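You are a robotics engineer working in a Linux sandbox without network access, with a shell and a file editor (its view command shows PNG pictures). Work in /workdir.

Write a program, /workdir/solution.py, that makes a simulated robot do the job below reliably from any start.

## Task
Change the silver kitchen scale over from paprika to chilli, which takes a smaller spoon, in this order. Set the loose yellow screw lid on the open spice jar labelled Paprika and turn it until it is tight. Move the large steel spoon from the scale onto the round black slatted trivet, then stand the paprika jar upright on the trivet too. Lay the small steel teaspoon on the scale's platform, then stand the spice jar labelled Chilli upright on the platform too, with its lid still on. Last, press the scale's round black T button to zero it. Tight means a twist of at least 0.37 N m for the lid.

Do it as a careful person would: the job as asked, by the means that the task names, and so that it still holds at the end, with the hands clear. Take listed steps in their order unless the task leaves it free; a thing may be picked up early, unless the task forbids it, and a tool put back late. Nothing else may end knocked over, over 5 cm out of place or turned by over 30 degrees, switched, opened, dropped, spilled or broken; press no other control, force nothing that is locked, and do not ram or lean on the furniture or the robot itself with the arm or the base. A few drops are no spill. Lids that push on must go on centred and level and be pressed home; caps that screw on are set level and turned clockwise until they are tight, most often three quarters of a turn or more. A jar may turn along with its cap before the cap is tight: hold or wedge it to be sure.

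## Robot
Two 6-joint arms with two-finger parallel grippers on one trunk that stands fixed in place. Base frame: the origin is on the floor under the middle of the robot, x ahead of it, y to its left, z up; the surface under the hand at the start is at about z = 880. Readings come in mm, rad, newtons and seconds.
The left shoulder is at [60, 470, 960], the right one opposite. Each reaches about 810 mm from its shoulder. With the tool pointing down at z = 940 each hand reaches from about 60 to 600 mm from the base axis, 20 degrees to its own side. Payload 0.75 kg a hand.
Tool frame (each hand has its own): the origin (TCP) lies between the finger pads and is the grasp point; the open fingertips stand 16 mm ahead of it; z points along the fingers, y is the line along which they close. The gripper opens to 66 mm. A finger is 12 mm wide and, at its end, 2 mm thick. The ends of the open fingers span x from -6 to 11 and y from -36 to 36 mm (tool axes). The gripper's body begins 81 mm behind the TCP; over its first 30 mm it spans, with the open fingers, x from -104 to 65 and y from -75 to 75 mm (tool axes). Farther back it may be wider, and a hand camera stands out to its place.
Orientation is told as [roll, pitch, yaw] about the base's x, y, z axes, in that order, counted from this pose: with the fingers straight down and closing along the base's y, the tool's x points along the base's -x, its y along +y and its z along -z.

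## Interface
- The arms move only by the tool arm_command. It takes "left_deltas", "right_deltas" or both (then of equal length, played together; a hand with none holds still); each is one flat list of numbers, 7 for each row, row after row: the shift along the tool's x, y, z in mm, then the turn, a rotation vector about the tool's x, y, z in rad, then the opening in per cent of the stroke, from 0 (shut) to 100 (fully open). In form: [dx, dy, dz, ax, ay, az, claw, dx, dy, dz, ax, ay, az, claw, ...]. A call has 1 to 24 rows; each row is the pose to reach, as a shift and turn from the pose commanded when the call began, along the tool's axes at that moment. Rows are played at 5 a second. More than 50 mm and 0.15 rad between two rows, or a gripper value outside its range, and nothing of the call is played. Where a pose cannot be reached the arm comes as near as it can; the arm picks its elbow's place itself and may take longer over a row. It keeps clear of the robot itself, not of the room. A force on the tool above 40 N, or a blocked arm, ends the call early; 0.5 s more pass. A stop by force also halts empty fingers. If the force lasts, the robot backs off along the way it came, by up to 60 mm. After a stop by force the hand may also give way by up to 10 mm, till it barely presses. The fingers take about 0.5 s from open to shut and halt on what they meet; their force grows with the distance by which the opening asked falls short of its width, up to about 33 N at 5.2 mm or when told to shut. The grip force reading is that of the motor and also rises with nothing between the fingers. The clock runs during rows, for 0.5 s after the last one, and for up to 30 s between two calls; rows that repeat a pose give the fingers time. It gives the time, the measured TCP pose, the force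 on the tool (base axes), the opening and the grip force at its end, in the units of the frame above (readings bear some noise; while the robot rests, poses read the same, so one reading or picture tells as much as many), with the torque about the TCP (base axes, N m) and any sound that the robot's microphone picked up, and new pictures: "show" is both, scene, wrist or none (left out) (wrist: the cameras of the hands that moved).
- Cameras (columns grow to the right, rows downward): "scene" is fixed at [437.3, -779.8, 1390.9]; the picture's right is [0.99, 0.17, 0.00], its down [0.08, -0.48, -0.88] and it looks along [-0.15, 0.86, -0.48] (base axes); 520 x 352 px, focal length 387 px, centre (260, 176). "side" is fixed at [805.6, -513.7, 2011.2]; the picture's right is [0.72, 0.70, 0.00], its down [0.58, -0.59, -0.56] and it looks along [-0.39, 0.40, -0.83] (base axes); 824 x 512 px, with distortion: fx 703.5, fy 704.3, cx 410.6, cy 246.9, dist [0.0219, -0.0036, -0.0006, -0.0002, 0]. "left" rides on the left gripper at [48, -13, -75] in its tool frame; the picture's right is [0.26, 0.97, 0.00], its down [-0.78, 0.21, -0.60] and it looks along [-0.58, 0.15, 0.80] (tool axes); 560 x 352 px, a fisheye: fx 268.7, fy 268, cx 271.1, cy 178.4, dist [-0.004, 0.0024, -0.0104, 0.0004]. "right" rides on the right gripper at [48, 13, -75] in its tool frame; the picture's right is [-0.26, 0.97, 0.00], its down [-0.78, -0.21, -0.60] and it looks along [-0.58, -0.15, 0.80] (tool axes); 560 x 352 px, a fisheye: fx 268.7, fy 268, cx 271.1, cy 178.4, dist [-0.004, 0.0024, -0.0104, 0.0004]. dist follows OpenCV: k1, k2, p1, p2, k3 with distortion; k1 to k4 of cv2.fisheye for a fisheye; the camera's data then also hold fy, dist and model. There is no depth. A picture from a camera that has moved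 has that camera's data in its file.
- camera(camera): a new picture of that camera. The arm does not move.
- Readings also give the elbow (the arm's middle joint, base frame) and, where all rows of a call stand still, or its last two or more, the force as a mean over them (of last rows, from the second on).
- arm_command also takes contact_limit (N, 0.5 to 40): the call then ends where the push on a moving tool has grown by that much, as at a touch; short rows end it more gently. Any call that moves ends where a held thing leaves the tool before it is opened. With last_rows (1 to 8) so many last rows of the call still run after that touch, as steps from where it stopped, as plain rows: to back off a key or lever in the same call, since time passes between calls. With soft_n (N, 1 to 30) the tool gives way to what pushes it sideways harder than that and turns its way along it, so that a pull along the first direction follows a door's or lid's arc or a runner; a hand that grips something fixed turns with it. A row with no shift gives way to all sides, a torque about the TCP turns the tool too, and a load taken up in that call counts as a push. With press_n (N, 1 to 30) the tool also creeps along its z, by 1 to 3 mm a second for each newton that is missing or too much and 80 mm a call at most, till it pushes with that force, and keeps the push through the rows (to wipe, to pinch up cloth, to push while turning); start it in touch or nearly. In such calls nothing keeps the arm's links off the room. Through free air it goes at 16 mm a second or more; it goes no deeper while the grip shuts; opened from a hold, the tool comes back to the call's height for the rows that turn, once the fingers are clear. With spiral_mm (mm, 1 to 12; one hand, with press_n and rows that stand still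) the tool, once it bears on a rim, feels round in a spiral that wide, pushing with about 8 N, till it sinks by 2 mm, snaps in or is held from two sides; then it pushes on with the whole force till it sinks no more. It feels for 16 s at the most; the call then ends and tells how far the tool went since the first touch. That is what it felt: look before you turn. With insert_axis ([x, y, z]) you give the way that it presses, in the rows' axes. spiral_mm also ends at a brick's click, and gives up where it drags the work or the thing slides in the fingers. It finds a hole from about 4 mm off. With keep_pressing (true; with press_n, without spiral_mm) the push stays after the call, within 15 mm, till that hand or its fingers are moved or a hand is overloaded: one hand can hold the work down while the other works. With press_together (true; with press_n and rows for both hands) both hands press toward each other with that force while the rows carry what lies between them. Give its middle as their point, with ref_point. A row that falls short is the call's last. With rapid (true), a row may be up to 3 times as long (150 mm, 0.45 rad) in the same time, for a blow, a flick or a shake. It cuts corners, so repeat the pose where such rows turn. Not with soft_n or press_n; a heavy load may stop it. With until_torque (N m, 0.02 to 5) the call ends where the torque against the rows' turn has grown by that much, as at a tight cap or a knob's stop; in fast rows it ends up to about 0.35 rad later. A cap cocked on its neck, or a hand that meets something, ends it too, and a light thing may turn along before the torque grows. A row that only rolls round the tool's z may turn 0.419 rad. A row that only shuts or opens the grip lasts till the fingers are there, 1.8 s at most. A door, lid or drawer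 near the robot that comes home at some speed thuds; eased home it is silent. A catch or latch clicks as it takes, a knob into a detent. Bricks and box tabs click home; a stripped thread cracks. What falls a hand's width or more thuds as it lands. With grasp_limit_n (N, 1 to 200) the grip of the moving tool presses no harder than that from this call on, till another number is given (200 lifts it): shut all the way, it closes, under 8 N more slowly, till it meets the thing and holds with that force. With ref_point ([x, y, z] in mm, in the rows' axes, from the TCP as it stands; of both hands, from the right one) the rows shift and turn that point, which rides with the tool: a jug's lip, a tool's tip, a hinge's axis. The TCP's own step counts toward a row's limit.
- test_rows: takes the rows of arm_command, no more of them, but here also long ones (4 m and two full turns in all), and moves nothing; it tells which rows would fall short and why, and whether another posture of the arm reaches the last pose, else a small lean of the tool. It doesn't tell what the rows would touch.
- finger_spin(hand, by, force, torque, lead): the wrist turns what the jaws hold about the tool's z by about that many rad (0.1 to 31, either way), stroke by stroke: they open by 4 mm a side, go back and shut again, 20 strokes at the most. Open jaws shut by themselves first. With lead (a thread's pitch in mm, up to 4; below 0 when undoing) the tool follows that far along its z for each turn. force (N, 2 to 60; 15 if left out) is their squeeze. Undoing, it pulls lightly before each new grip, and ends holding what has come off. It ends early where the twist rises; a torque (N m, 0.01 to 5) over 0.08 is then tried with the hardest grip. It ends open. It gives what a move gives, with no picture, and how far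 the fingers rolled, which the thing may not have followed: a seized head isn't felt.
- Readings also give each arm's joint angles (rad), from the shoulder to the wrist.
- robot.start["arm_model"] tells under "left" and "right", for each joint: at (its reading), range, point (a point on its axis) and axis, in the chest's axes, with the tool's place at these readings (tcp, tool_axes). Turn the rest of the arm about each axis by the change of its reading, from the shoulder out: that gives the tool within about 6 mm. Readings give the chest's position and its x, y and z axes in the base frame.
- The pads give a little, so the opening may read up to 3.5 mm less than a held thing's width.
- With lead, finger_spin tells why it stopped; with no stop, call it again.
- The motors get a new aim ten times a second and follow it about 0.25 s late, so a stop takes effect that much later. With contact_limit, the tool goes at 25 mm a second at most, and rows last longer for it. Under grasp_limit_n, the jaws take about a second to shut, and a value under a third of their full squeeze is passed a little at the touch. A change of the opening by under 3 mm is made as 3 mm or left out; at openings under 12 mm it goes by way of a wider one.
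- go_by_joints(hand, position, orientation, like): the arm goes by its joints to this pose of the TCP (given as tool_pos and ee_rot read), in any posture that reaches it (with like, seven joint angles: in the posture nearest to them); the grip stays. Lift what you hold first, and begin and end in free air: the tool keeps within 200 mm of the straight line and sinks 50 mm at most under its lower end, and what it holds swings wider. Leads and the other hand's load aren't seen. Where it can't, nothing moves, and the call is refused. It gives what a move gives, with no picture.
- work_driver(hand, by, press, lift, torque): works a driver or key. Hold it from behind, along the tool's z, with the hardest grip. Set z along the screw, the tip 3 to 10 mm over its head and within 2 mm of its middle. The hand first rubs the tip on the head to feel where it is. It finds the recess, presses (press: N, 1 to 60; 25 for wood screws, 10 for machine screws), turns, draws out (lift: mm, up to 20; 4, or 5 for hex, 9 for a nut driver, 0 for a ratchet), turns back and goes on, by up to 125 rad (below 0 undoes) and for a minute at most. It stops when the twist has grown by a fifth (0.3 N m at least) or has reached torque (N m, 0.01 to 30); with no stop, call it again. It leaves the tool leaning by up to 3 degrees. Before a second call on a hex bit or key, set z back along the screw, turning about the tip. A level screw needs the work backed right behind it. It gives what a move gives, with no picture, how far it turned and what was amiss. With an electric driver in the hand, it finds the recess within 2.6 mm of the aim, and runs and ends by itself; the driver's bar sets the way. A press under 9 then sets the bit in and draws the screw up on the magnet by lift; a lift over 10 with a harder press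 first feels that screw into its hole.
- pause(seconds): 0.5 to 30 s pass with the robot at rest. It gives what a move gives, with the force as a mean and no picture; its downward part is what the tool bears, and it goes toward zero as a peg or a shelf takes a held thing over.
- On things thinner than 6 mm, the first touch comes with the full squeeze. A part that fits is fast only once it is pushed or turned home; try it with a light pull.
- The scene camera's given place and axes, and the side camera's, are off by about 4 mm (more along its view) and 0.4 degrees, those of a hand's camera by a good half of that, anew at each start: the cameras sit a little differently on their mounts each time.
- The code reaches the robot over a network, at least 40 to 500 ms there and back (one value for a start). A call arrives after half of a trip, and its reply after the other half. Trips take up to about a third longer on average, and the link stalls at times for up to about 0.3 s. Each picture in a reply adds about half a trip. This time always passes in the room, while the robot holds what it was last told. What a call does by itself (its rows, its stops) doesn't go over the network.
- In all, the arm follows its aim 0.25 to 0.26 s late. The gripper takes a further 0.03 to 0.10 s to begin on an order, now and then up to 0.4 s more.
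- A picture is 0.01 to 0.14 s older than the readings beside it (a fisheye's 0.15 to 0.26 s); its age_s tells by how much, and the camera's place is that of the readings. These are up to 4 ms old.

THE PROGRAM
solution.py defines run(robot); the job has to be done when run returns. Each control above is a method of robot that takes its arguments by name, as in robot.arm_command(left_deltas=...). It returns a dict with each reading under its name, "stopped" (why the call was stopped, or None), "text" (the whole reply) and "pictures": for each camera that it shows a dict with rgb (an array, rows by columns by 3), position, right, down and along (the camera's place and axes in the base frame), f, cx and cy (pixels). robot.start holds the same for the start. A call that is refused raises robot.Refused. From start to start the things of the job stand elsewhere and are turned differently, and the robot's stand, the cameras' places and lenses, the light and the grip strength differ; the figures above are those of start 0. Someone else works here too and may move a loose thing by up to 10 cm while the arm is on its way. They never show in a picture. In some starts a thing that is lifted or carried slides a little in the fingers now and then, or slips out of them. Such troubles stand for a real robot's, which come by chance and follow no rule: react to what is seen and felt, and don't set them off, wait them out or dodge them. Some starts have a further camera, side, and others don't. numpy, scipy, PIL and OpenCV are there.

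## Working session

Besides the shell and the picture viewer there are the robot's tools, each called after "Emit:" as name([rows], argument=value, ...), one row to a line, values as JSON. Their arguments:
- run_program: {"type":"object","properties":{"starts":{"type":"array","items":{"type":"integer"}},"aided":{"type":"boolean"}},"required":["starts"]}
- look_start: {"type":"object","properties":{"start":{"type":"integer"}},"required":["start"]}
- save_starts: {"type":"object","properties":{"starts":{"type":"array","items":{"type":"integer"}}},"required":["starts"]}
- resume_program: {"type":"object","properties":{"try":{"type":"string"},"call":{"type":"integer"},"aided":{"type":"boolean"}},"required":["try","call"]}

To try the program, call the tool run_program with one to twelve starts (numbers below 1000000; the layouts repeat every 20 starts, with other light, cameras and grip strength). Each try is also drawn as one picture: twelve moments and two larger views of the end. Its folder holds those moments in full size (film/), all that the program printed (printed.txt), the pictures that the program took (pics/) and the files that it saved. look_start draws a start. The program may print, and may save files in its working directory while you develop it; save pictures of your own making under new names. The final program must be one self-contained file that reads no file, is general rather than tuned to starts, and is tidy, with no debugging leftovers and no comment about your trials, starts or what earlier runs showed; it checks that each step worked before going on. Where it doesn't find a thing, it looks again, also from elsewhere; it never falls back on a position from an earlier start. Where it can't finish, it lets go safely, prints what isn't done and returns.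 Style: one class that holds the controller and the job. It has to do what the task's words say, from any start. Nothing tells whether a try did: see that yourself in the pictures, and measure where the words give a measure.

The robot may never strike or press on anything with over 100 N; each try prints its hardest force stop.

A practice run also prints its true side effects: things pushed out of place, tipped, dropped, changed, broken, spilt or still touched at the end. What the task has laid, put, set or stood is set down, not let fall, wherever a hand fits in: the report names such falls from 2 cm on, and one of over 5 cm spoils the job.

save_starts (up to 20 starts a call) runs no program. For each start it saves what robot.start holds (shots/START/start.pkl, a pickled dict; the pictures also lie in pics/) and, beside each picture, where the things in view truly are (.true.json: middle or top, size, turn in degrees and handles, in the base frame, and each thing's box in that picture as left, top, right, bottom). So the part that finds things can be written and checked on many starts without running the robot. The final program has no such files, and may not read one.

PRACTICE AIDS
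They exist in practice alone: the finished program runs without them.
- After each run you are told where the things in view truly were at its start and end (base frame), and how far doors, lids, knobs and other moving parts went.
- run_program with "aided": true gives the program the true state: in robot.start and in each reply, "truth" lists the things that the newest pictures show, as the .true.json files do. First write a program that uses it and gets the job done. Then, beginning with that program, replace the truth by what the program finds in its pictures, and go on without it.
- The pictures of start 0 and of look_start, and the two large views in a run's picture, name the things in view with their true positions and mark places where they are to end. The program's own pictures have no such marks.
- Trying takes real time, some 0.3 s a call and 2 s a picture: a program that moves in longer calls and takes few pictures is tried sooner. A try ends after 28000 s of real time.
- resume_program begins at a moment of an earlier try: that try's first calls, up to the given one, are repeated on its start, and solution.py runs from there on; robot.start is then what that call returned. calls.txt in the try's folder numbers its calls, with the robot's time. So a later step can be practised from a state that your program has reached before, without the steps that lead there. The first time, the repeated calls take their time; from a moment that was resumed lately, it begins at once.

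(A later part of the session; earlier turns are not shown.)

```bash
cd /workdir && cat src/a_things.py src/b_ctrl.py
```

```text
# ------------------------------------------------- things and the room between

def make_thing(name, kind, size=1.0):
    """A thing of the job. Its place is the middle of its foot; of the counter, scale and trivet, of the top.

    In its own axes, `blocks` are upright blocks (offset, half length, half width, rounding, top) that
    enclose it, `skin` are points on it, `hold` is where it is gripped and `pad` the tool's point for that.
    """
    thing = SimpleNamespace(name=name, kind=kind, size=size, place=None, yaw=0.0, claw=100.0, lost=False, faint=False)
    if kind == "counter":
        thing.blocks = [(1000, 1000, 2000, 0, 0)]
    elif kind == "scale":
        thing.blocks = [(0, *(SCALE_HALF - 15), 15, 0)]
    elif kind == "trivet":
        thing.blocks = [(0, 0, 0, TRIVET_RADIUS, 0)]
    elif kind == "spoon":
        u = np.r_[np.linspace(-94, 30, 9), 42, 62, 82, 93]
        half, height = spoon_shape(u)
        thing.skin = size * np.vstack([np.c_[u, side * half, z] for side in (1, -1) for z in (0 * u, height + 3)])
        thing.blocks = [size * np.array(block) for block in ((-28, 61, 0, 6, 17), (62, 13, 0, 20, 18))]
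        thing.hold, thing.pad, thing.width, thing.claw = (5 * size, 0, 2.0), (3, 0, 16), (1.0, 14.0), 55.0
    else:
        radius = LID_RADIUS if kind == "lid" else JAR_RADIUS
        thing.skin = np.vstack([ring(UP * z, radius, 12) for z in np.linspace(0, size, 2 if kind == "lid" else 5)])
        thing.blocks = [(0, 0, 0, radius, size)]
        thing.hold, thing.pad = ((0, 0, 12), (2, 0, 9)) if kind == "lid" else ((0, 0, 62), (2, 0, 6))
        thing.width = (2 * radius - 5, 2 * radius + 3)
    return thing


def remake(thing, kind, size):
    vars(thing).update(vars(make_thing(thing.name, kind, size)), place=thing.place)


def block_distances(points, thing):
    """For each of a thing's blocks, how far points are beside it and how far above it."""
    offsets = points - thing.place
    u, v = offsets @ heading(thing.yaw), offsets @ heading(thing.yaw + math.pi / 2)
    for middle, length, width, rounding, top in thing.blocks:
        du, dv = abs(u - middle) - length, abs(v) - width
        aside = np.hypot(np.maximum(du, 0), np.maximum(dv, 0)) + np.minimum(np.maximum(du, dv), 0) - rounding
        yield aside, offsets[..., 2] - top


def beside(points, thing):
    """How far points are outside a thing's outline, as seen from above."""
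    return np.min([aside for aside, _ in block_distances(points, thing)], axis=0)


def room(points, things, level):
    """For each set of points, their least distance from the things that rise above a level."""
    least = np.full(points.shape[:-2], 100.0)
    for thing in things:
        if thing.place[2] + max(block[4] for block in thing.blocks) > level + 1:
            for aside, above in block_distances(points, thing):
                least = np.minimum(least, np.maximum(aside, above).min(-1))
    return least


def lift_needed(points, things):
    """For each set of points, how far it has to rise to pass safely over the things."""
    return np.max([np.where(aside < 14, 14 - above, -100).max(-1)
                   for thing in things for aside, above in block_distances(points, thing)], axis=0)


def hand_points(gap):
    """Points on the fingers, the gripper's body, its cameras and the wrist, in tool axes."""
    z = np.array([16, 6, -4, -20, -38, -56, -70.0])
    front, back, thick = (np.interp(-z, [-16, 4, 56, 81], ends) for ends in ([-3, -9, -26, -36], [9, 13, 25, 25], [2, 9, 30, 42]))
    parts = [np.c_[x, side * (gap / 2 + y), z] for x in (front, back) for y in (0 * z, thick) for side in (1, -1)]
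    for xs, ys, z in (((-36, -3, 30), np.linspace(-75, 75, 7), -81), ((-104, -82, -60), (-24, 0, 24), -81),
                      ((48, 65), (-30, 0, 30), -68), ((-50, 0, 50), (-45, 0, 45), -150), ((-45, 45), (-45, 45), -230)):
        parts.append([(x, y, z) for x in xs for y in ys])
    return np.vstack(parts)


def carried(stances, points):
    """Where points given in tool axes are at each stance."""
    return stances[..., None, :3] + points @ np.swapaxes(tool_axes(stances), -1, -2)


def gripping(thing, place, thing_yaw, yaw, lean):
    """The stances that grip a thing at a place, for arrays of its headings and the hand's yaws and leans."""
    thing_yaw, yaw, lean = np.broadcast_arrays(thing_yaw, yaw, lean)
    stance = np.stack([0 * yaw, 0 * yaw, 6 * abs(np.sin(lean)) * (thing.kind == "spoon"), yaw, lean], -1)
    stance[..., :3] += in_axes(place, thing_yaw, *thing.hold) - tool_axes(stance) @ thing.pad
    return stance


def wrist_offset(arm, stances):
    return stances[..., :3] - 200 * tool_axes(stances)[..., 2] - arm.point[1]


def wrist_turn(arm, stances):
    """How far the hand is turned from the arm's own heading."""
    return wrap(stances[..., 3] - bearing(wrist_offset(arm, stances)))


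def unwound(arm, stance):
    """The stance with its yaw counted the way that the wrist turns to it."""
    return np.r_[stance[:3], bearing(wrist_offset(arm, stance)) + wrist_turn(arm, stance), stance[4]]


def within_reach(arm, stances):
    span, turned = np.linalg.norm(wrist_offset(arm, stances), axis=-1), wrist_turn(arm, stances)
    return (span > 190) & (span < REACH) & (abs(turned) < 155 * DEG) & (stances[..., 4] * np.cos(turned) > -16 * DEG)


def drawn_back(stances, distance):
    """The stances drawn back along the fingers."""
    stances = stances.copy()
    stances[..., :3] -= tool_axes(stances)[..., 2] * distance
    return stances


def hovering(arm, stances, behind=0.0):
    """Where a hand starts down to these stances; from a little behind that its camera sees more."""
    z = np.maximum(stances[..., 2:3] + 100, TRAVEL)
    stances = drawn_back(stances, (z - stances[..., 2:3]) / np.cos(stances[..., 4:]))
    stances[..., :3] -= behind * heading(stances[..., 3])
    return raised(arm, stances, z[..., 0])


def raised(arm, stances, z):
    """The stances taken to a height, and drawn toward the shoulder where that would be out of reach."""
    stances = stances.copy()
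    stances[..., 2] = z
    offset = wrist_offset(arm, stances)
    most = np.sqrt((REACH - 3) ** 2 - offset[..., 2:] ** 2)
    stances[..., :2] -= unit(offset[..., :2]) * np.maximum(np.linalg.norm(offset[..., :2], axis=-1, keepdims=True) - most, 0)
    return stances


class ScaleChangeover:
    """The controller of both arms and the job they do."""

    def __init__(self, robot):
        self.robot = robot
        self.now = robot.start
        self.arms = {hand: make_arm(robot.start, hand) for hand in HANDS}
        self.certainty = np.diag(np.tile(CALIBRATION_SPREAD, 2) ** -2.0)
        self.grain_sum = np.zeros(MAP_SHAPE, np.float32)
        self.grain_weight = np.zeros(MAP_SHAPE, np.float32)
        self.turned = 0.0
        for arm in self.arms.values():
            self.lose_aim(arm)
        self.things = [make_thing(*made) for made in (
            ("counter", "counter"), ("scale", "scale"), ("trivet", "trivet"), ("lid", "lid", LID_HEIGHT),
            ("chilli jar", "jar", CLOSED_HEIGHT), ("paprika jar", "open jar", JAR_HEIGHT),
            ("large spoon", "spoon"), ("teaspoon", "spoon", TEASPOON))]
        self.counter, self.scale, self.trivet, self.lid, self.chilli, self.paprika, self.spoon, self.teaspoon = self.things

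    # ------------------------------------------------------------ moving

    def call(self, control, **arguments):
        self.now = getattr(self.robot, control)(**arguments)
        return self.now

    def joints(self, arm):
        """Joint readings, refined by the tool's reading, which is finer."""
        q = np.array(self.now[arm.hand + "_joint angles"])[JOINTS]
        axes = Rotation.from_euler("xyz", self.now[arm.hand + "_ee_rot"]).as_matrix() @ DOWN
        fine = unchain(arm, np.array(self.now[arm.hand + "_tool_pos"]), axes, q, margin=-0.003)
        return q if fine is None or np.abs(fine - q).max() > 0.01 else fine

    def pose(self, arm):
        return true_pose(arm, self.joints(arm))

    def stance(self, arm):
        place, axes = self.pose(arm)
        yaw = bearing(axes[:, 1]) - math.pi / 2
        return unwound(arm, np.r_[place, yaw, math.atan2(axes[:, 2] @ heading(yaw), -axes[2, 2])])

    def aimed_joints(self, arm):
        q = self.joints(arm)
        aimed = unchain(arm, *arm.aim, q)
        return q if aimed is None or np.abs(aimed - q).max() > 0.2 else aimed

    def lose_aim(self, arm):
        """After the robot has changed the command by itself, take it to be where the arm is."""
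        arm.aim, arm.adrift = chain(arm, self.joints(arm))[:2], True

    def with_lead(self, arm, path):
        """Commands for a path of joint readings, ahead of each joint by its dead band."""
        held = self.joints(arm)
        middle, half = dead_band(arm, held)
        side, commands = np.clip((self.aimed_joints(arm) - held - middle) / half, -1, 1), []
        arm.ways = np.zeros(6)
        for q in path:
            middle, half = dead_band(arm, q)
            moves = np.abs(q - held) > [0.03 * DEG, 0.1 * DEG, 0.08 * DEG, 0.1 * DEG, 0.1 * DEG, 0.15 * DEG]
            side, arm.ways = (np.where(moves, np.sign(q - held), old) for old in (side, arm.ways))
            held = np.where(moves, q, held)
            commands.append(held + middle + side * half)
        return commands

    def torques(self, arm):
        """The torques of the shoulder and the elbow; the force reading is reckoned from them for the wrist's middle."""
        _, _, points, axes = chain(arm, self.joints(arm))
        return np.cross(points[4] - points[1:3], axes[1:3]) @ self.now[arm.hand + "_ft_force"] / 1000

    def mend_aim(self, arm):
        """After a move through free air, put what the dead band does not explain down to the command."""
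        q, aimed = self.joints(arm), self.aimed_joints(arm)
        middle, half = dead_band(arm, q)
        lead = aimed - q - middle
        side = np.where(arm.ways != 0, arm.ways, lead / half)
        side[1:3] = 1.2 * (2 * self.torques(arm) - SLIP_UP - SLIP_DOWN) / (SLIP_DOWN - SLIP_UP)
        error = lead - np.clip(side, -1, 1) * half
        arm.aim, arm.adrift = chain(arm, aimed - (1.0 if arm.adrift else 0.8) * error)[:2], False

    def joint_path(self, arm, stances, stride):
        """Joint readings, row by row, along straight legs through some stances."""
        q, path = self.joints(arm), []
        for stance in between([self.stance(arm)] + [unwound(arm, stance) for stance in stances], stride):
            goal = joints_for(arm, stance[:3], tool_axes(stance), q)
            if goal is None or np.abs(goal - q).max() > 0.7:
                raise RuntimeError("a pose is out of the %s arm's reach" % arm.hand)
            (here, before), (there, after) = chain(arm, q)[:2], chain(arm, goal)[:2]
            count = math.ceil(max(np.linalg.norm(there - here) / 36, np.linalg.norm(turn_vector(before.T @ after)) / 0.12, 1))
            path, q = path + list(np.linspace(q, goal, count + 1)[1:]), goal
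        return path

    def go(self, arm, *stances, stride=30.0, free=True):
        """Take the tool through some stances; `free` says that it touches nothing on the way."""
        self.follow(arm, self.joint_path(arm, stances, stride))
        if free:
            self.mend_aim(arm)

    def follow(self, arm, path):
        commands = self.with_lead(arm, path + path[-1:])
        arm.parked = False
        for first in range(0, len(commands), 24):
            rows, (place, axes) = [], arm.aim
            for command in commands[first:first + 24]:
                arm.aim = chain(arm, command)[:2]
                rows += np.r_[axes.T @ (arm.aim[0] - place), turn_vector(axes.T @ arm.aim[1]), arm.claw].tolist()
            reply = self.call("arm_command", **{arm.hand + "_deltas": rows})
            if reply["stopped"] or "out of reach" in reply["text"]:
                self.lose_aim(arm)
                raise RuntimeError("the %s arm stopped short: %s" % (arm.hand, reply["stopped"] or "out of reach"))

    def settle(self, arm, stance, within=1.0, tries=4):
        """Bring the tool to a stance through free air and trim it there."""
        for _ in range(tries):
            place, axes = self.pose(arm)
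            twist = turn_vector(tool_axes(stance) @ axes.T)
            if max(np.linalg.norm(stance[:3] - place), 100 * np.linalg.norm(twist)) < within:
                break
            self.go(arm, stance, stride=15.0)

    def travel(self, arm, stance):
        """Take an empty hand over everything to a stance, with the other hand out of the way."""
        for other in self.arms.values():
            if other is not arm:
                self.park(other)
        here = self.stance(arm)
        self.go(arm, raised(arm, here, max(here[2], TRAVEL)), raised(arm, stance, max(stance[2], TRAVEL)), stance)

    def park(self, arm):
        if not arm.parked and not arm.steadying:
            here, side = self.stance(arm), 1 if arm.hand == "left" else -1
            self.go(arm, raised(arm, here, max(here[2], TRAVEL)), np.array([280, 360 * side, TABLE + 220, -0.3 * side, 0]))
            arm.parked = True

    def set_claw(self, arm, claw, force=200):
        if claw != arm.claw:
            arm.claw = claw
            self.call("arm_command", **{arm.hand + "_deltas": ([0.0] * 6 + [claw]) * 3}, grasp_limit_n=force)

    def gap(self, arm):
        return self.now[arm.hand + "_finger_gap"]

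    def touch_down(self, arm, stance, push=1.1, depth=15.0):
        """Lower the tool toward a stance until a joint pushes so many N m; gives how far above the stance that is."""
        for height in np.arange(5.0 if self.stance(arm)[2] > stance[2] + 7 else 2.5, -depth, -2.5):
            self.go(arm, shifted(stance, height * UP), free=False)
            reached = self.stance(arm)[2] - stance[2]
            note('      step %.1f %.1f' % (height, reached), self.torques(arm) - SLIP_DOWN, (self.stance(arm) - stance)[:2])
            if (self.torques(arm) - SLIP_DOWN).max() > push and reached > height + 0.5:
                break
            self.mend_aim(arm)
        return reached

    # ------------------------------------------- knowing where the hands are

    def snap(self, arm, picture=None):
        """A view from a hand's camera, placed by the arm's calibration alone."""
        picture = picture or self.robot.camera(camera=arm.hand)["pictures"][arm.hand]
        view = make_view(picture, arm, self.joints(arm), self.gap(arm))
        read_colours(view)
        read_materials(view)
        pose_view(view)
        hand_shadow(view, arm.load)
        return view

    def adjust(self, views, ties, tolerances):
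        """Fit both arms' calibrations and the views' poses to grain matches.

        A tie is (view index, its sight lines, other view index, its sight lines), or has None
        and map points for the last two. Gives the matches that agree and the new certainty.
        """
        size, arms = len(CALIBRATION_SPREAD), list(self.arms.values())
        prior = block_diag(self.certainty, *[np.diag(POSE_SPREAD ** -2.0)] * len(views))
        mean = np.r_[self.anchor, np.zeros(6 * len(views))]
        state = np.concatenate([arm.calibration for arm in arms] + [view.residue for view in views])
        for tolerance in tolerances:
            slopes = np.zeros((len(views), 6, len(state)))
            for k, view in enumerate(views):
                first = size * HANDS.index(view.arm.hand)
                slopes[k, :, first:first + size] = calibrated(view.arm, view.q)[2]
                slopes[k, :, 2 * size + 6 * k:2 * size + 6 * k + 6] = np.eye(6)
            normal, pull, agreed = prior.copy(), prior @ (mean - state), np.zeros(len(views), int)
            for a, lines, b, others in ties:
                points, slope = on_counter(views[a], lines)
                slope = slope @ slopes[a]
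                if b is not None:
                    others, other_slope = on_counter(views[b], others)
                    slope = slope - other_slope @ slopes[b]
                miss = others[:, :2] - points
                distance = np.linalg.norm(miss, axis=1)
                weight = np.repeat((1 + (distance / tolerance) ** 2) ** -2.0 / max(tolerance, 0.7) ** 2, 2)
                slope = slope.reshape(-1, len(state))
                normal += slope.T @ (slope * weight[:, None])
                pull += slope.T @ (miss.ravel() * weight)
                agreed[[a] if b is None else [a, b]] += (distance < 1.5).sum()
            state = state + np.linalg.solve(normal, pull)
            for k, arm in enumerate(arms):
                arm.calibration = state[k * size:(k + 1) * size]
            for view, residue in zip(views, state[2 * size:].reshape(-1, 6)):
                view.residue = residue
                pose_view(view)
        return agreed, np.linalg.inv(np.linalg.inv(normal)[:2 * size, :2 * size])

    def add_to_map(self, view):
        band, weight = grain_of(view)
        weight = weight * (self.grain_weight < 0.6)
        self.grain_sum += band * weight
        self.grain_weight += weight

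    def build_map(self, views):
        """Tie the first views together by the grain; that also calibrates the arms."""
        for arm in self.arms.values():
            arm.camera_place = fit_mount([view for view in views if view.arm is arm])[0]
        for view in views:
            pose_view(view)
            hand_shadow(view)
        self.anchor = np.zeros(2 * len(CALIBRATION_SPREAD))
        for same_arm, reach, step, tolerances in ((True, 24, 36, (20, 10, 5, 3, 2)), (False, 24, 36, (20, 10, 5, 3, 2)),
                                                  (False, 5, 28, (2, 1, 1, 1))):
            grains, ties = [grain_of(view) for view in views], []
            for a, first in enumerate(views):
                for b, second in enumerate(views[:a]):
                    if first.arm is second.arm or not same_arm:
                        own, other = match_grain(grains[a], grains[b], reach, step)
                        ties.append((a, sight_lines(first, own), b, sight_lines(second, other)))
            agreed, certainty = self.adjust(views, ties, tolerances)
        self.certainty, self.anchor = certainty, np.concatenate([arm.calibration for arm in self.arms.values()])
        for view, count in zip(views, agreed):
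            view.agreed = count
            if count >= 30:
                self.add_to_map(view)

    def look(self, arm, picture=None):
        """A view placed by the grain map; it also corrects the arm's idea of its pose."""
        view = self.snap(arm, picture)
        known = self.grain_sum / (self.grain_weight + 1e-6), self.grain_weight
        for reach, tolerances in ((10, (8, 4, 2, 1)), (3, (1.5, 1, 1))):
            own, other = match_grain(grain_of(view), known, reach, 12 if view.place[2] < TABLE + 190 else 20)
            agreed, certainty = self.adjust([view], [(0, sight_lines(view, own), None, other)], tolerances)
        self.certainty, self.anchor = certainty, np.concatenate([arm.calibration for arm in self.arms.values()])
        view.agreed, arm.residue = agreed[0], view.residue
        if view.agreed >= 40:
            self.add_to_map(view)
        return view
```

```bash
cd /workdir && cat src/c_world.py
```

```text
    # ------------------------------------------- knowing where the things are

    def others(self, *things):
        """The things whose places are known, but for these and those in a hand."""
        left_out = [*things, *(arm.held for arm in self.arms.values())]
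        return [thing for thing in self.things if thing.place is not None and not any(thing is out for out in left_out)]

    def level_at(self, places):
        """The height of the surface at some places; not a number off the counter."""
        level = np.where(beside(places, self.counter) < 0, TABLE, np.nan)
        for base in (self.scale, self.trivet):
            level = np.where(beside(places, base) < 0, base.place[2], level)
        return level

    def sightings(self, thing, views, around):
        """Where some views show what could be this thing: (fit, place, heading)."""
        if thing.kind == "scale":
            return find_scale(views)
        if thing.kind == "trivet":
            return find_trivet(views, around)
        loose = self.others(thing, self.counter, self.scale, self.trivet)
        if thing.kind == "spoon":
            views = [read_steel(view, self.counter, self.scale, self.trivet, loose) for view in views]
        finder = {"spoon": find_spoons, "open jar": find_open_jars}.get(thing.kind, find_lids)
        found = []
        for level in (SCALE_TOP,) if thing is self.spoon and thing.place is None else (TABLE, SCALE_TOP):
            found += finder(views, level, thing.size, around, lambda grid: self.level_at(grid) == level)
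        return [seen for seen in found if all(apart(seen[1], other.place) > 15 for other in loose)]

    def locate(self, thing, views, anywhere=False):
        """Take a thing's place from some views, and tell whether they show it."""
        found = self.sightings(thing, views, None if anywhere or thing.place is None else thing.place)
        if found:
            _, thing.place, thing.yaw = max(found, key=lambda seen: seen[0])
            thing.lost = False
        return bool(found)

    def miss(self, thing):
        """It is a setback if a thing does not show where it should, unless it was missed there before and not gone."""
        if not thing.faint:
            thing.lost = True
            raise RuntimeError("the %s is not where it was" % thing.name)

    def confirm(self, thing, views, slack=14.0):
        """Refine a thing's place from some views; it is a setback if it has moved."""
        place, yaw = thing.place, thing.yaw
        if not self.locate(thing, views):
            self.miss(thing)
        elif apart(place, thing.place) > slack or thing.kind == "spoon" and abs(wrap(thing.yaw - yaw)) > 0.2:
            raise RuntimeError("the %s has moved" % thing.name)

    def overview(self, see):
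        """Views of the whole work area, taken one by one with `see`."""
        for hand, side in (("right", -1), ("left", 1)):
            for x, y, z, yaw, lean in ((250, 280, 240, 0, -5), (255, 120, 210, -10, 0), (430, 230, 220, -150, 0), (340, 330, 240, -70, 10)):
                self.travel(self.arms[hand], np.array([x, side * y, TABLE + z, side * yaw * DEG, lean * DEG]))
                yield see(self.arms[hand])

    def view_of(self, place, turned=0.0):
        """A view of a place and what is round it, by the nearer hand, turned so far from its arm's heading."""
        arm = self.arms["left" if place[1] > 0 else "right"]
        yaw = bearing(place - arm.point[1]) + turned
        stance = np.r_[place - 60 * heading(yaw), yaw, 0]
        outward = stance[:3] - arm.point[1]
        stance[:2] += unit(outward[:2]) * max(200 - np.linalg.norm(outward[:2]), 0)
        self.travel(arm, raised(arm, stance, TABLE + 205))
        return self.look(arm)

    def find(self, thing):
        """Look for a thing from several sides of its last place, then all over the work area."""
        views, last = [], thing.place
        for turned in (0.0, 1.2, -1.2) * (last is not None):
            views.append(self.view_of(last, turned))
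            if self.locate(thing, views):
                thing.faint = apart(last, thing.place) < 8
                return
        if not self.locate(thing, views + list(self.overview(self.look)), anywhere=True):
            thing.lost = True
            raise RuntimeError("the %s is nowhere to be seen" % thing.name)

    def survey(self):
        """Map the counter and find everything on it."""
        views = [self.snap(arm, self.robot.start["pictures"][arm.hand]) for arm in self.arms.values()]
        views += self.overview(self.snap)
        self.build_map(views)
        self.counter.place, self.counter.yaw = find_counter_edge(views)
        for thing in self.things[1:]:
            if not self.locate(thing, views):
                self.find(thing)

    # ------------------------------------------------------------ planning

    def rate(self, arm, thing, poses, ignoring=()):
        """For each pose (x, y, z, heading) of a thing and each way to grip it, the best stance and its ease."""
        headings = poses[:, 3, None, None]
        if thing.kind == "spoon":
            yaw, lean = headings + np.repeat([0, math.pi], 5)[:, None], np.tile([0, 15, -15, 30, -30], 2)
        else:
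            yaw, lean = np.arange(24) * 15 * DEG, np.array([0, 15, 30])
        stances = gripping(thing, poses[:, None, None, :3], headings, yaw, lean[:, None] * DEG)
        usable = within_reach(arm, stances) & within_reach(arm, shifted(stances, 35 * UP))
        near, hand, things = stances[usable], hand_points(0.66 * thing.claw), self.others(thing, *ignoring)
        clear = np.min([room(carried(step, hand), things, poses[0, 2]) for step in np.linspace(near, hovering(arm, near), 4)[:3]], axis=0)
        ease = np.full(usable.shape, -np.inf)
        ease[usable] = np.where(clear > 3, -150 / np.clip(clear, 3, 30) - 14 * abs(near[:, 4]) - 1.5 * wrist_turn(arm, near) ** 2, -np.inf)
        best = ease.argmax(2)[..., None]
        return np.take_along_axis(stances, best[..., None], 2)[:, :, 0], np.take_along_axis(ease, best, 2)[..., 0]

    def elbow_room(self, thing, poses):
        """For each pose of a thing, how far it would be from the others and from the counter's edge."""
        skin = in_axes(poses[:, None, :3], poses[:, 3:], *thing.skin.T)
        return np.minimum(room(skin, self.others(thing), poses[0, 2]), -beside(skin, self.counter).max(1))

    def free_poses(self, thing, middle, span):
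        """Poses on the bare counter, within `span` of a point, with room for a thing."""
        steps = np.arange(-span, span + 1, 20.0)
        headings = np.arange(24) * 15 * DEG if thing.kind == "spoon" else [0.0]
        poses = np.array([(middle[0] + dx, middle[1] + dy, TABLE, yaw) for dx in steps for dy in steps for yaw in headings])
        poses = poses[poses[:, 0] < self.counter.place[0] + 270]
        return poses[self.elbow_room(thing, poses) > 14]

    def plan_leg(self, thing, goals, ignoring=()):
        """The next leg of a thing's way to one of its goals, straight there or to where a hand can take it on.

        Gives the arm, its stances to pick and to put, and the thing's pose there.
        """
        here, legs = np.array([[*thing.place, thing.yaw]]), []
        picks = [self.rate(arm, thing, here) for arm in self.arms.values()]
        puts = [self.rate(arm, thing, goals, ignoring) for arm in self.arms.values()]

        def consider(poses, ratings, onward):
            for arm, (pick, pick_ease), (put, put_ease) in zip(self.arms.values(), picks, ratings):
                ease = pick_ease + put_ease + onward[:, None]
                k, grip = np.unravel_index(ease.argmax(), ease.shape)
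                legs.append((ease[k, grip], arm, pick[0, grip], put[k, grip], poses[k]))

        consider(goals, puts, -0.3 * np.arange(len(goals)))
        if max(leg[0] for leg in legs) < -45:
            stops = self.free_poses(thing, (self.counter.place[0] + 140, 0), 140)
            ratings = [self.rate(arm, thing, stops) for arm in self.arms.values()]
            onward = np.max([(ease + put[1].max(0)).max(1) for (_, ease), put in zip(ratings, puts)], axis=0)
            way = sum(np.linalg.norm(stops[:, :2] - end[0, :2], axis=1) for end in (here, goals))
            consider(stops, ratings, onward - 150 / np.minimum(self.elbow_room(thing, stops), 40) - 0.02 * way - 10)
        ease, *leg = max(legs, key=lambda leg: leg[0])
        if not np.isfinite(ease):
            thing.lost = True
            raise RuntimeError("no hand has room to move the %s" % thing.name)
        return leg

    def plan_carry(self, arm, goal):
        """Stances that take the held thing to just above a goal, as low as is safe, round what stands high."""
        start, goal = self.stance(arm), unwound(arm, goal)
        points, things, routes = np.vstack([hand_points(self.gap(arm)), arm.load]), self.others(), []
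        start[2] = goal[2] = TABLE - carried(start, arm.load)[:, 2].min() + start[2]
        ys = np.arange(min(start[1], goal[1]) - 100, max(start[1], goal[1]) + 101, 40)
        for via in [[]] + [[np.array([self.counter.place[0] + x, y, start[2], yaw, start[4]])] for x in range(40, 300, 40)
                           for y in ys for yaw in (start[3], goal[3], (start[3] + goal[3]) / 2)]:
            stances = np.vstack([start, between([start, *via, goal], 15.0)])
            lift = maximum_filter1d(lift_needed(carried(stances, points), things), 5, mode="nearest")
            stances[:, 2] += lift
            if within_reach(arm, stances).all():
                routes.append((15 * len(stances) + 4 * lift.max() + 6 * lift.mean(), stances))
                if not via and lift.max() < 35:
                    break
        if not routes:
            raise RuntimeError("there is no way to carry the %s" % arm.held.name)
        return min(routes, key=lambda route: route[0])[1]

    # ------------------------------------------------------ picking and putting

    def check_hold(self, arm):
        if not arm.held.width[0] < self.gap(arm) < arm.held.width[1]:
            raise RuntimeError("the %s is not in the hand" % arm.held.name)

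    def pick(self, arm, thing, stance):
        """Grip a thing much as planned, after a look from above and a last one from close by."""
        arm.twist, lean = stance[3] - thing.yaw, stance[4]

        def grip():
            return gripping(thing, thing.place, thing.yaw, thing.yaw + arm.twist, lean)

        self.set_claw(arm, 100.0)
        self.travel(arm, hovering(arm, stance, 45 * (thing.kind == "spoon")))
        self.confirm(thing, [self.look(arm)])
        self.set_claw(arm, thing.claw)
        self.go(arm, hovering(arm, grip()), drawn_back(grip(), 60 if thing.kind == "jar" else 32))
        view = self.look(arm)
        if thing.kind == "spoon":
            view = read_steel(view, self.counter, self.scale, self.trivet, [])
            fit, *pose = fit_spoon([view], thing.size, thing.place, thing.yaw, whole=False)
            note('    handle %.2f' % fit, pose[0], np.degrees(pose[1]).round())
            if fit > 0.25:
                thing.place, thing.yaw = pose
            else:
                self.miss(thing)
        else:
            self.confirm(thing, [view], 6.0)
        self.settle(arm, drawn_back(grip(), 55 if thing.kind == "jar" else 25), 3.0)
        self.settle(arm, grip())
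        self.set_claw(arm, 0.0, 13 if thing.kind == "lid" else 200)
        place, axes = self.pose(arm)
        thing.faint = False
        arm.held, arm.load = thing, (in_axes(thing.place, thing.yaw, *thing.skin.T) - place) @ axes
        self.check_hold(arm)

    def carry(self, arm, goal):
        self.go(arm, *self.plan_carry(arm, goal), stride=16.0)
        self.check_hold(arm)

    def open_hand(self, arm, claw):
        """Ease off what the hand presses on, and open it."""
        self.follow(arm, [self.joints(arm)])
        self.set_claw(arm, claw)
        arm.held = arm.load = None

    def withdraw(self, arm, behind=0.0):
        """Lift the open hand clear."""
        here = self.stance(arm)
        self.go(arm, drawn_back(here, 25), hovering(arm, here), hovering(arm, here, behind), stride=20.0)
        self.set_claw(arm, 100.0)

    def put(self, arm, stance, pose):
        """Set the held thing down in a pose, and see where it has come to rest."""
        thing = arm.held
        self.carry(arm, stance)
        self.settle(arm, shifted(stance, 14 * UP), 2.0)
        self.look(arm)
        self.touch_down(arm, stance)
        thing.place, thing.yaw = pose[:3], pose[3]
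        self.open_hand(arm, thing.claw)
        self.snap(arm)
        self.withdraw(arm, 45 * (thing.kind == "spoon"))
        if not self.locate(thing, [self.look(arm)]):
            self.find(thing)

    def bring(self, thing, goals, arrived):
        """Move a thing, leg by leg, to one of the poses that goals() gives, until arrived() says so."""
        for _ in range(4):
            if thing.lost:
                self.find(thing)
            if arrived():
                return
            arm, pick, put, pose = self.plan_leg(thing, goals())
            self.pick(arm, thing, pick)
            self.put(arm, put, pose)
        raise RuntimeError("the %s does not get to its place" % thing.name)

    def recover(self):
        """After a setback: set down whatever is still held, and lift the hands clear."""
        for arm in self.arms.values():
            thing = arm.held
            if thing is not None:
                if thing.width[0] < self.gap(arm) < thing.width[1]:
                    self.set_aside(arm)
                else:
                    thing.place, thing.lost = at_height(self.pose(arm)[0], TABLE), True
                    self.open_hand(arm, 100.0)
                    self.withdraw(arm)
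            if arm.steadying:
                self.stop_steadying(arm)

    def set_aside(self, arm):
        """Put the held thing on the nearest free spot of the counter."""
        thing, here = arm.held, self.stance(arm)
        poses = self.free_poses(thing, here, 200)
        stances, ease = self.rate(arm, thing, poses)
        ease[abs(stances[..., 4] - here[4]) > 7 * DEG] = -np.inf
        if thing.kind == "spoon":
            ease[abs(wrap(stances[..., 3] - poses[:, 3:] - arm.twist)) > 1] = -np.inf
        ease -= 0.1 * np.linalg.norm(poses[:, :2] - here[:2], axis=1)[:, None]
        k, grip = np.unravel_index(ease.argmax(), ease.shape)
        self.put(arm, stances[k, grip], poses[k])
```

```bash
cd /workdir && cat src/d_job.py src/z_dev.py; cat build.sh full.py ed.py rep.py t31.py t34.py dv.py ms.py
```

```text
    # ------------------------------------------------------------- the job

    def set_lid(self):
        """Set the lid on the open jar where that stands, and start it on its thread."""
        lid, jar = self.lid, self.paprika
        for thing in (jar, lid):
            if thing.lost:
                self.find(thing)
        while True:
            seat = np.array([[*(jar.place + (SEATED_HEIGHT - LID_HEIGHT) * UP), 0.0]])
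            arm, pick, put, pose = self.plan_leg(lid, seat, [jar])
            self.pick(arm, lid, pick)
            if pose[2] > TABLE:
                break
            self.put(arm, put, pose)
        sides = [raised(arm, shifted(put, in_axes(0, put[3], 8, side)), put[2] + 30) for side in (90, -90)]
        sides.sort(key=lambda side: apart(side, pick))
        self.carry(arm, sides[0])
        views = []
        for side in sides:
            self.go(arm, side, stride=20.0)
            self.check_hold(arm)
            views.append(self.look(arm))
        self.confirm(jar, views, 30.0)
        self.seat_lid(arm, jar.place + (SEATED_HEIGHT - LID_HEIGHT) * UP, put[3], put[4])
        self.open_hand(arm, 100.0)
        self.snap(arm)
        self.withdraw(arm)
        lid.place, lid.lost = None, True
        remake(jar, "jar", SEATED_HEIGHT)
        if not self.locate(jar, [self.look(arm)]):
            remake(jar, "open jar", JAR_HEIGHT)
            jar.lost = True
            raise RuntimeError("the lid has not stayed on the jar")

    def seat_lid(self, arm, seat, yaw, lean):
        """Hook the held lid, a little tilted, over the jar's neck, level it and lower it onto the thread."""
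        def over(ahead, aside, height, tilt=0.0):
            stance = np.r_[in_axes(seat, yaw, ahead, aside, height), yaw, lean + tilt]
            return shifted(stance, -tool_axes(stance) @ in_hand)

        def gauge(view):
            place, axes = view.tool
            foot, share = gauge_lid(view, place + axes @ in_hand)
            note('in hand', axes.T @ (foot - place), 'from seat', turn(-yaw * UP) @ (foot - seat), '%.2f' % share)
            if share < 0.35:
                raise RuntimeError("the lid sits askew in the fingers")
            return axes.T @ (foot - place), foot

        in_hand = arm.load[:12].mean(0)
        self.settle(arm, over(0, 0, 28), 2.0)
        in_hand = gauge(self.look(arm))[0]
        for ahead, aside in ((0, 0), (0, 0), (0, 1.5), (0, -1.5), (-2, 0), (2, 0), (0, 3), (0, -3)):
            self.settle(arm, over(ahead - 2, aside, 18, 8 * DEG), 1.5)
            self.touch_down(arm, over(ahead - 2, aside, 6, 8 * DEG), depth=0.5)
            self.go(arm, over(ahead + 2, aside, 6, 8 * DEG), over(ahead + 2, aside, 5), free=False)
            self.touch_down(arm, over(ahead + 1, aside, 0))
            in_hand, foot = gauge(self.snap(arm))
            if abs(foot[2] - seat[2]) < 4.5 and apart(foot, seat) < 8:
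                return
            self.go(arm, shifted(self.stance(arm), 12 * UP), stride=10.0)
        raise RuntimeError("the lid does not go onto the neck")

    def steadying_stances(self, place, yaw=None):
        """The right hand's stances to close on a jar from the side, from just short of it; and the room they have."""
        options = []
        for yaw in self.counter.yaw + np.array([10, 0, 20, -10]) * DEG if yaw is None else [yaw]:
            stances = np.array([np.r_[place + 38 * UP + ahead * heading(yaw), yaw, 85 * DEG] for ahead in (-58, -28, 2)])
            clear = room(carried(stances, hand_points(66)), self.others(self.paprika), TABLE).min()
            if within_reach(self.arms["right"], stances).all():
                options.append((min(clear, 25), stances))
        return max(options, key=lambda option: option[0], default=(-1.0, None))

    def screwing_room(self, place):
        """How much room both hands have to tighten the lid with the jar at this place."""
        turner = np.array([np.r_[place + (CLOSED_HEIGHT + 3) * UP, yaw, 0] for yaw in np.arange(12) * 30 * DEG])
        if not within_reach(self.arms["left"], raised(self.arms["left"], turner, TRAVEL)).any() or apart(place, self.arms["left"].point[1]) > 535:
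            return -1.0
        return min(self.steadying_stances(place)[0], room(carried(turner, hand_points(66)), self.others(self.paprika), TABLE).min(),
                   self.elbow_room(self.paprika, np.array([[*place, 0]]))[0])

    def stop_steadying(self, arm):
        self.park(self.arms["left"])
        self.open_hand(arm, 100.0)
        here = self.stance(arm)
        back = shifted(here, -min(max(-beside(here[:3], self.counter) + 14, 0), 60) * heading(here[3]))
        self.go(arm, back, raised(arm, back, TRAVEL + 40), stride=20.0)
        arm.steadying = False
        self.park(arm)

    def tighten_lid(self):
        """Stand the jar at the counter's edge, where the right hand can hold it from the side, and screw the lid tight."""
        jar, turner, holder = self.paprika, self.arms["left"], self.arms["right"]

        def spots():
            places = in_axes(self.counter.place, self.counter.yaw, 46, np.arange(-60.0, 200.0, 10))
            return np.array([[*max(places, key=lambda place: min(self.screwing_room(place), 22) - 0.03 * abs(place[1] - 80)), 0]])

        self.bring(jar, spots, lambda: 32 < -beside(jar.place, self.counter) < 54 and jar.place[2] == TABLE and self.screwing_room(jar.place) > 5)
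        short = self.steadying_stances(jar.place)[1][0]
        self.travel(holder, np.r_[short[:2], TRAVEL, short[3], 40 * DEG])
        self.confirm(jar, [self.look(holder)])
        holder.steadying = True
        self.go(holder, raised(holder, short, TRAVEL), short)
        outward = bearing(jar.place - turner.point[1])
        self.travel(turner, np.r_[jar.place[:2], TRAVEL + 20, outward + 0.5, 0])
        self.confirm(jar, [self.look(turner)])
        stances = self.steadying_stances(jar.place, short[3])[1]
        self.settle(holder, stances[0], 2.0)
        self.go(holder, stances[-1], stride=10.0)
        self.settle(holder, stances[-1], 1.5)
        self.set_claw(holder, 0.0)
        if self.gap(holder) < 33:
            raise RuntimeError("the paprika jar is not in the hand")
        self.confirm(jar, [self.look(turner)])
        self.screw_down(turner, outward + 130 * DEG)
        remake(jar, "jar", CLOSED_HEIGHT)
        self.stop_steadying(holder)

    def screw_down(self, arm, first):
        """Turn the lid clockwise, in strokes from the yaw `first` and with a light push, till the wrist feels it tight."""
        def grip(yaw, push):
            sunk = (SEATED_HEIGHT - CLOSED_HEIGHT) * min(self.turned / (270 * DEG), 1) + push
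            return gripping(self.lid, self.paprika.place + (SEATED_HEIGHT - LID_HEIGHT - sunk) * UP, 0.0, yaw, 0.0)

        for _ in range(4):
            yaw, twists = first, []
            self.go(arm, raised(arm, grip(yaw, 0), TRAVEL))
            self.settle(arm, grip(yaw, 0))
            self.set_claw(arm, 0.0)
            tight = False
            while self.lid.width[0] < self.gap(arm) and yaw > first - 260 * DEG and not tight:
                step = (5 if twists and twists[-1] > 0.2 else 15) * DEG
                yaw, self.turned = yaw - step, self.turned + step
                self.go(arm, grip(yaw, 2.5), free=False)
                twists.append(self.now[arm.hand + "_moment"][2])
                tight = twists[-1] > FIRM_TWIST or len(twists) > 6 and min(twists[-6:]) > LEAST_TWIST
            note('stroke', np.degrees(self.turned).round(), twists, self.stance(arm)[:3] - grip(yaw, 0)[:3], self.gap(arm))
            self.open_hand(arm, 100.0)
            self.go(arm, raised(arm, self.stance(arm), TRAVEL + 20))
            if tight:
                return
        raise RuntimeError("the lid does not get tight")

    def rests_on(self, thing, middle, yaw, half):
        offset = thing.place - middle
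        return abs(offset[2]) < 1 and abs(offset @ heading(yaw)) < half and abs(offset @ heading(yaw + math.pi / 2)) < half

    def roomy(self, thing, poses, middle):
        """Those of some poses that leave a thing room, the nearest to a middle first."""
        poses = np.array(poses)
        poses = poses[self.elbow_room(thing, poses) > min(13, self.elbow_room(thing, poses).max() - 1)]
        return poses[np.argsort(np.linalg.norm(poses[:, :2] - middle[:2], axis=1), kind="stable")][:8]

    def move_to_trivet(self, thing):
        """A spoon goes across the slats, a jar over a gap between two of them."""
        trivet = self.trivet
        self.find(trivet)

        def goals():
            if thing.kind == "spoon":
                spots = [(u, 5 * end, end * math.pi / 2) for u in (-20, 20) for end in (1, -1)]
            else:
                spots = [(u, v, 0) for u in range(-45, 46, 5) for v in np.array([-1.5, -0.5, 0.5, 1.5]) * SLAT_PITCH]
            return self.roomy(thing, [[*in_axes(trivet.place, trivet.yaw, u, v), trivet.yaw + yaw] for u, v, yaw in spots], trivet.place)

        self.bring(thing, goals, lambda: self.rests_on(thing, trivet.place, trivet.yaw, 48))

    def move_to_platform(self, thing):
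        scale = self.scale

        def middle():
            return in_axes(scale.place, scale.yaw, *PLATFORM)

        def goals():
            if thing.kind == "spoon":
                spots = [(*in_axes(0, yaw, 3, side)[:2], yaw) for yaw in np.array([1, 3, 5, 7]) * math.pi / 4 for side in (16, -16)]
            else:
                spots = [(u, v, 0) for u in range(-40, 41, 5) for v in range(-40, 41, 5)]
            return self.roomy(thing, [[*in_axes(middle(), scale.yaw, u, v), scale.yaw + yaw] for u, v, yaw in spots], middle())

        self.bring(thing, goals, lambda: self.rests_on(thing, middle(), scale.yaw, 45))

    def press_button(self):
        arm, scale = self.arms["left"], self.scale
        if scale.lost:
            self.find(scale)
        button = in_axes(scale.place, scale.yaw, *BUTTON)
        stances = np.array([np.r_[button + 16 * UP + 3 * heading(yaw), yaw, 0] for yaw in np.arange(24) * 15 * DEG])
        ease = np.minimum(room(carried(stances, hand_points(0)), self.others(), SCALE_TOP), 30) - 2 * wrist_turn(arm, stances) ** 2
        stance = stances[np.where(within_reach(arm, stances), ease, -np.inf).argmax()]
        self.travel(arm, shifted(stance, 50 * UP))
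        place, share = fit_disc([self.look(arm)], lambda view: -view.light, button, 8.0, 5)
        note('button', place - button, share)
        if share < 0.5:
            scale.lost = True
            raise RuntimeError("the button is not where it was")
        stance = shifted(stance, place - button)
        self.set_claw(arm, 0.0)
        self.settle(arm, shifted(stance, 10 * UP))
        self.touch_down(arm, stance, 2.6)
        self.go(arm, shifted(stance, 40 * UP))
        self.set_claw(arm, 100.0)
        if not shows_zero(self.view_of(in_axes(scale.place, scale.yaw, BUTTON[0], 0)), scale):
            raise RuntimeError("the scale does not show zero")

    def attempt(self, step, tries=8):
        """Do a step, recovering from setbacks; tells whether it got done."""
        for _ in range(tries):
            try:
                self.recover()
                step()
                return True
            except (RuntimeError, self.robot.Refused) as setback:
                print("setback:", setback)
                note("SETBACK", setback)
        return False

    def do_job(self):
        steps = [("find the things", self.survey), ("set the lid on the paprika jar", self.set_lid),
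                 ("tighten the lid", self.tighten_lid),
                 ("move the large spoon to the trivet", lambda: self.move_to_trivet(self.spoon)),
                 ("stand the paprika jar on the trivet", lambda: self.move_to_trivet(self.paprika)),
                 ("lay the teaspoon on the scale", lambda: self.move_to_platform(self.teaspoon)),
                 ("stand the chilli jar on the scale", lambda: self.move_to_platform(self.chilli)),
                 ("zero the scale", self.press_button)]
        while steps and self.attempt(steps[0][1]):
            note('DONE', steps[0][0], self.now['clock'])
            steps.pop(0)
        self.attempt(lambda: [self.park(arm) for arm in self.arms.values()], 2)
        print("not done: " + "; ".join(name for name, _ in steps) if steps else "the job is done")


import pickle, time, traceback, copy, builtins
NOTES=[]
def note(*a): NOTES.append(' '.join(map(str,a)))
np.set_printoptions(precision=1, suppress=True, linewidth=190)
def deg(st): return np.r_[st[:3],np.degrees(st[3:])]
class Dev(ScaleChangeover):
    def __init__(s, robot):
        s.log = []; s.views = []; s.tag = ''; s.n = 0
        super().__init__(robot)
    def call(s, control, **k):
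        o = super().call(control, **k); s.n += 1
        s.log.append((control, k, {a: b for a, b in o.items() if a not in ('pictures', 'truth')},
                      {h: (s.stance(a), a.held and a.held.name) for h, a in s.arms.items()}))
        x = [l for l in extra(s) if 'joints allow' not in l]
        if x: note('  !! call', s.n, 't', o['clock'], x)
        return o
    def snap(s, arm, picture=None):
        v = super().snap(arm, picture); s.n += picture is None
        v.truth = s.now.get('truth'); v.load = arm.load; v.ncall = s.n; v.things = copy.deepcopy(s.things); v.held = arm.held and arm.held.name
        import inspect
        v.tag = '/'.join([f.function for f in inspect.stack(0)[1:5] if f.function not in ('look','snap')][:2]); v.index = len(s.views)
        s.views.append(v); return v
    def look(s, arm, picture=None):
        v = super().look(arm, picture)
        note('  look', v.index, arm.hand, v.tag, 'call', s.n, 't', s.now['clock'], 'n', v.agreed, v.residue[:3])
        return v
    def sightings(s, thing, views, around):
        f = super().sightings(thing, views, around)
        note('    see', thing.name, [v.index for v in views][-3:], ['%.2f %s %.0f' % (a, b, np.degrees(c)) for a, b, c in sorted(f, key=lambda x: -x[0])[:3]])
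        return f
    def plan_leg(s, thing, goals, ignoring=()):
        t = time.process_time(); r = super().plan_leg(thing, goals, ignoring)
        note('LEG', thing.name, r[0].hand, deg(r[1]), '->', deg(r[2]), '%.1fs' % (time.process_time() - t)); return r
    def plan_carry(s, arm, goal):
        t = time.process_time(); r = super().plan_carry(arm, goal)
        note('  carry', len(r), 'gap', s.gap(arm), 'z', r[0, 2].round(), r[:, 2].max().round(), 'mid', deg(r[len(r) // 2]), '%.1fs' % (time.process_time() - t)); return r
    def touch_down(s, arm, stance, *a, **k):
        r = super().touch_down(arm, stance, *a, **k); note('  touch %.1f' % r, s.stance(arm)[:2] - stance[:2], s.now[arm.hand + '_ft_force'], 'gap', s.gap(arm)); return r
    def settle(s, arm, stance, within=1.0, tries=4):
        n = s.n; super().settle(arm, stance, within, tries); note('    settle', within, s.n - n, (s.stance(arm) - stance)[:3])
    def save(s):
        V = [SimpleNamespace(**{k: x for k, x in vars(v).items() if k == 'rgb' or not (isinstance(x, np.ndarray) and x.shape[:2] == v.rgb.shape[:2])}) for v in s.views]
        open('notes.txt','w').write('\n'.join(NOTES)+'\n')
        pickle.dump(dict(start=s.robot.start, log=s.log, views=V, arms=s.arms, things=s.things), open('log.pkl', 'wb'))
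def run(robot):
    s = Dev(robot)
    try:
        experiment(s)
    except Exception:
        print(traceback.format_exc())
    finally:
        s.save()
def extra(s):
    keys=[k for k in s.now if k!='text']
    return [l for l in s.now['text'].split('\n') if not any(l.startswith(k+':') for k in keys if k!='stopped' and ('left_' in k or 'right_' in k or 'chest' in k or k=='clock'))]
def state(s,a,what=''):
    p,R=s.pose(a);h=a.hand;o=s.now
    note('#%d'%s.n,what,h,deg(s.stance(a)),'roll %.1f'%np.degrees(R[2,1]),'q',np.degrees(s.joints(a)),'lead',np.degrees(s.aimed_joints(a)-s.joints(a)),'gap',o[h+'_finger_gap'],o[h+'_finger_force'],'F',o[h+'_ft_force'],'M',o[h+'_moment'])
#!/bin/bash
# build.sh experiment.py : development build
cd /workdir; cat src/[a-y]_*.py src/z_dev.py $1 > solution.py; cat src/[a-y]_*.py src/z_dev.py > lib.py; python3 -c "import solution"
def experiment(s):
    s.do_job()
def sub(p,a,b,n=1):
    s=open(p).read();assert a in s,(p,a);open(p,'w').write(s.replace(a,b) if n==0 else s.replace(a,b,n))
def cut(p,a,b,new):
    s=open(p).read();i=s.index(a);j=s.index(b,i+1) if b else len(s);open(p,'w').write(s[:i]+new+s[j:])
G,S,T,C,W,J,Z=('/workdir/src/'+n+'.py' for n in ('a_geom','a_see','a_things','b_ctrl','c_world','d_job','z_dev'))
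# rep.py run-prefix... : terse digest of runs
import sys,glob,re
for pre in sys.argv[1:]:
  for d in sorted(glob.glob('runs/'+pre+'*')):
    L=open(d+'/notes.txt').read().split('\n');print('==',d[5:])
    for l in L:
        if re.match(r'SETBACK|  !!|in hand|seated|stroke|button|HELD',l) and 'heard: click' not in l: print('  ',l[:230])
    print('   weak:',[ (m[1][:8],m[2],m[3][:4]) for l in L for m in [re.match(r"    see (.*?) (\[.*?\]) \['?(.*)",l)] if m and (m[3].startswith(']') or float(m[3][:4])<.5)])
    print('   handle',[l.split()[1] for l in L if l.startswith('    handle')],'touch',[l.split()[1] for l in L if l.startswith('  touch')],'legs',sum(l.startswith('LEG') for l in L),'minmatch',min([int(re.search(r' n (\d+)',l)[1]) for l in L if l.startswith('  look')] or [0]))
from dv import *
import sys
class R: pass
def mk(D,things=None):
    r=R();r.start=D['start'];s=Dev(r);s.arms=D['arms']
    for a in s.arms.values(): a.held=None
    for i,v in enumerate(D['views']): v.index=i
    if things:
        s.things=copy.deepcopy(things)
        for t in s.things: setattr(s,{'large spoon':'spoon'}.get(t.name,t.name.split()[0]),t)
    return s
if __name__=='__main__':
  for run,sets in (('009_start121',[range(10),[12,13],[12],[13]]),('010_start122',[range(10),[12,13],[12],[13]]),('010_start123',[range(10),[12,13],[21,22],[30,31],[39,40],[48,49],[12],[13]]),('010_start130',[range(10),[12,13],[17],[18],[17,18],[21,22]]),('010_start131',[range(10),[12,13],[21,22],[12],[13]])):
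    D=load(run);print(run)
    for ids in sets:
        s=mk(D,D['views'][10].things);V=[D['views'][i] for i in ids];t=time.process_time()
        f=s.sightings(s.paprika,V,s.paprika.place if len(V)<10 else None)
        print('  ',list(ids)[-2:],['%.2f %s'%(a,b-s.paprika.place) for a,b,c in sorted(f,key=lambda x:-x[0])],'%.1fs'%(time.process_time()-t))
from t31 import *
ims=[]
for k in sys.argv[1:]:
    run,ids,name=k.split(':');D=load(run)
    for i in ids.split(','):
        v=D['views'][int(i)];s=mk(D,v.things);th=getattr(s,name)
        f=sorted(s.sightings(th,[v],th.place),key=lambda x:-x[0]);print(run,i,['%.2f %s %.0f'%(a,b,np.degrees(c)) for a,b,c in f])
        pl,yaw=(f[0][1],f[0][2]) if f else (th.place,th.yaw)
        w=read_steel(v,s.counter,s.scale,s.trivet,s.others(th,s.counter,s.scale,s.trivet))
        u=np.linspace(-94,94,60);hf,hh=spoon_shape(u);pts=np.vstack([project(v,in_axes(pl,yaw,u*th.size,sd*hf*th.size,hh*th.size)) for sd in (1,-1)])
        ims.append(np.vstack([crop(v,pl,120,[v.rgb],None,320),crop(v,pl,120,[masked(w,w.steel)],pts[::3],320)]))
tile(ims,5)
from lib import *
import glob,json
def load(run):
    D=pickle.load(open(f'runs/{run}/log.pkl','rb'))
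    for v in D['views']: read_colours(v);read_materials(v);hand_shadow(v,getattr(v,'load',None))
    return D
def truth(n):
    T={}
    for f in glob.glob(f'shots/{n%20}/pics/*.true.json'):
        for t in json.load(open(f))['things']:
            c=t.get('centre',t.get('top'));k=t['name']
            if k=='spice jar': k='paprika' if c[2]>940 else 'chilli'
            if k=='lid' and c[2]>900: continue
            T[k]=(np.array(c),t.get('yaw',0)*DEG)
    return T
def patch(v,c,ex,ey,w,h,s=3,grid=10):
    a=(np.arange(int(w*s))/s-w/2);b=(h/2-np.arange(int(h*s))/s)
    G=np.array(c)+a[None,:,None]*ex+b[:,None,None]*ey
    im=sample(v.rgb,project(v,G),smooth=cv2.INTER_CUBIC)[:,:,::-1].copy()
    if grid:
        for i in np.arange(-(w//2//grid)*grid,w/2,grid):
            for j in np.arange(-(h//2//grid)*grid,h/2,grid):
                cv2.circle(im,(int((i+w/2)*s),int((h/2-j)*s)),1,(255,0,0) if i%50 and j%50 else (255,255,0),-1)
    return im
def tile(ims,cols,name='tmp/a.png'):
    H=max(i.shape[0] for i in ims);W=max(i.shape[1] for i in ims);rows=(len(ims)+cols-1)//cols
    M=np.zeros((rows*H,cols*W,3),np.uint8)
    for k,im in enumerate(ims):
        if im.ndim==2: im=im[...,None]
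        M[k//cols*H:k//cols*H+im.shape[0],k%cols*W:k%cols*W+im.shape[1]]=im
    cv2.imwrite(name,M)
def crop(v,c,mm,layers,pts=None,size=260):
    px=project(v,np.array(c,float));R=max(int(268*mm/np.linalg.norm(c-v.place)),4);out=[]
    for L in layers:
        if L.ndim==2: L=np.dstack([np.clip(np.nan_to_num(L,nan=0.3)*255,0,255).astype(np.uint8)]*3)
        else: L=L[:,:,::-1]
        k=size/(2*R);M=np.array([[k,0,size/2-k*px[0]],[0,k,size/2-k*px[1]]])
        im=cv2.warpAffine(np.ascontiguousarray(L),M,(size,size),flags=cv2.INTER_CUBIC)
        if pts is not None:
            for q in pts: cv2.circle(im,tuple(np.round((q-px)*k+size/2).astype(int)),1,(255,100,0),-1)
        out.append(im)
    return np.vstack(out)
# ms.py cols scale run:idx ... : sheet of logged views from several runs
import sys,pickle,cv2,numpy as np
cols=int(sys.argv[1]);sc=float(sys.argv[2]);ims=[];C={}
for k in sys.argv[3:]:
    r,i=k.split(':')
    if r not in C: C={r:pickle.load(open(f'runs/{r}/log.pkl','rb'))}
    for j in i.split(','):
        v=C[r]['views'][int(j)];im=cv2.resize(v.rgb[:,:,::-1],None,fx=sc,fy=sc,interpolation=cv2.INTER_AREA if sc<1 else cv2.INTER_CUBIC)
        t=f'{r[-3:]}:{j} {v.arm.hand} {v.tag}';cv2.putText(im,t,(4,14),0,0.5,(0,0,0),3);cv2.putText(im,t,(4,14),0,0.5,(0,255,255),1);ims.append(im)
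H,W=ims[0].shape[:2];rows=(len(ims)+cols-1)//cols
M=np.zeros((rows*H,cols*W,3),np.uint8)
for k,im in enumerate(ims): M[k//cols*H:k//cols*H+H,k%cols*W:k%cols*W+W]=im
cv2.imwrite('tmp/a.png',M)
```

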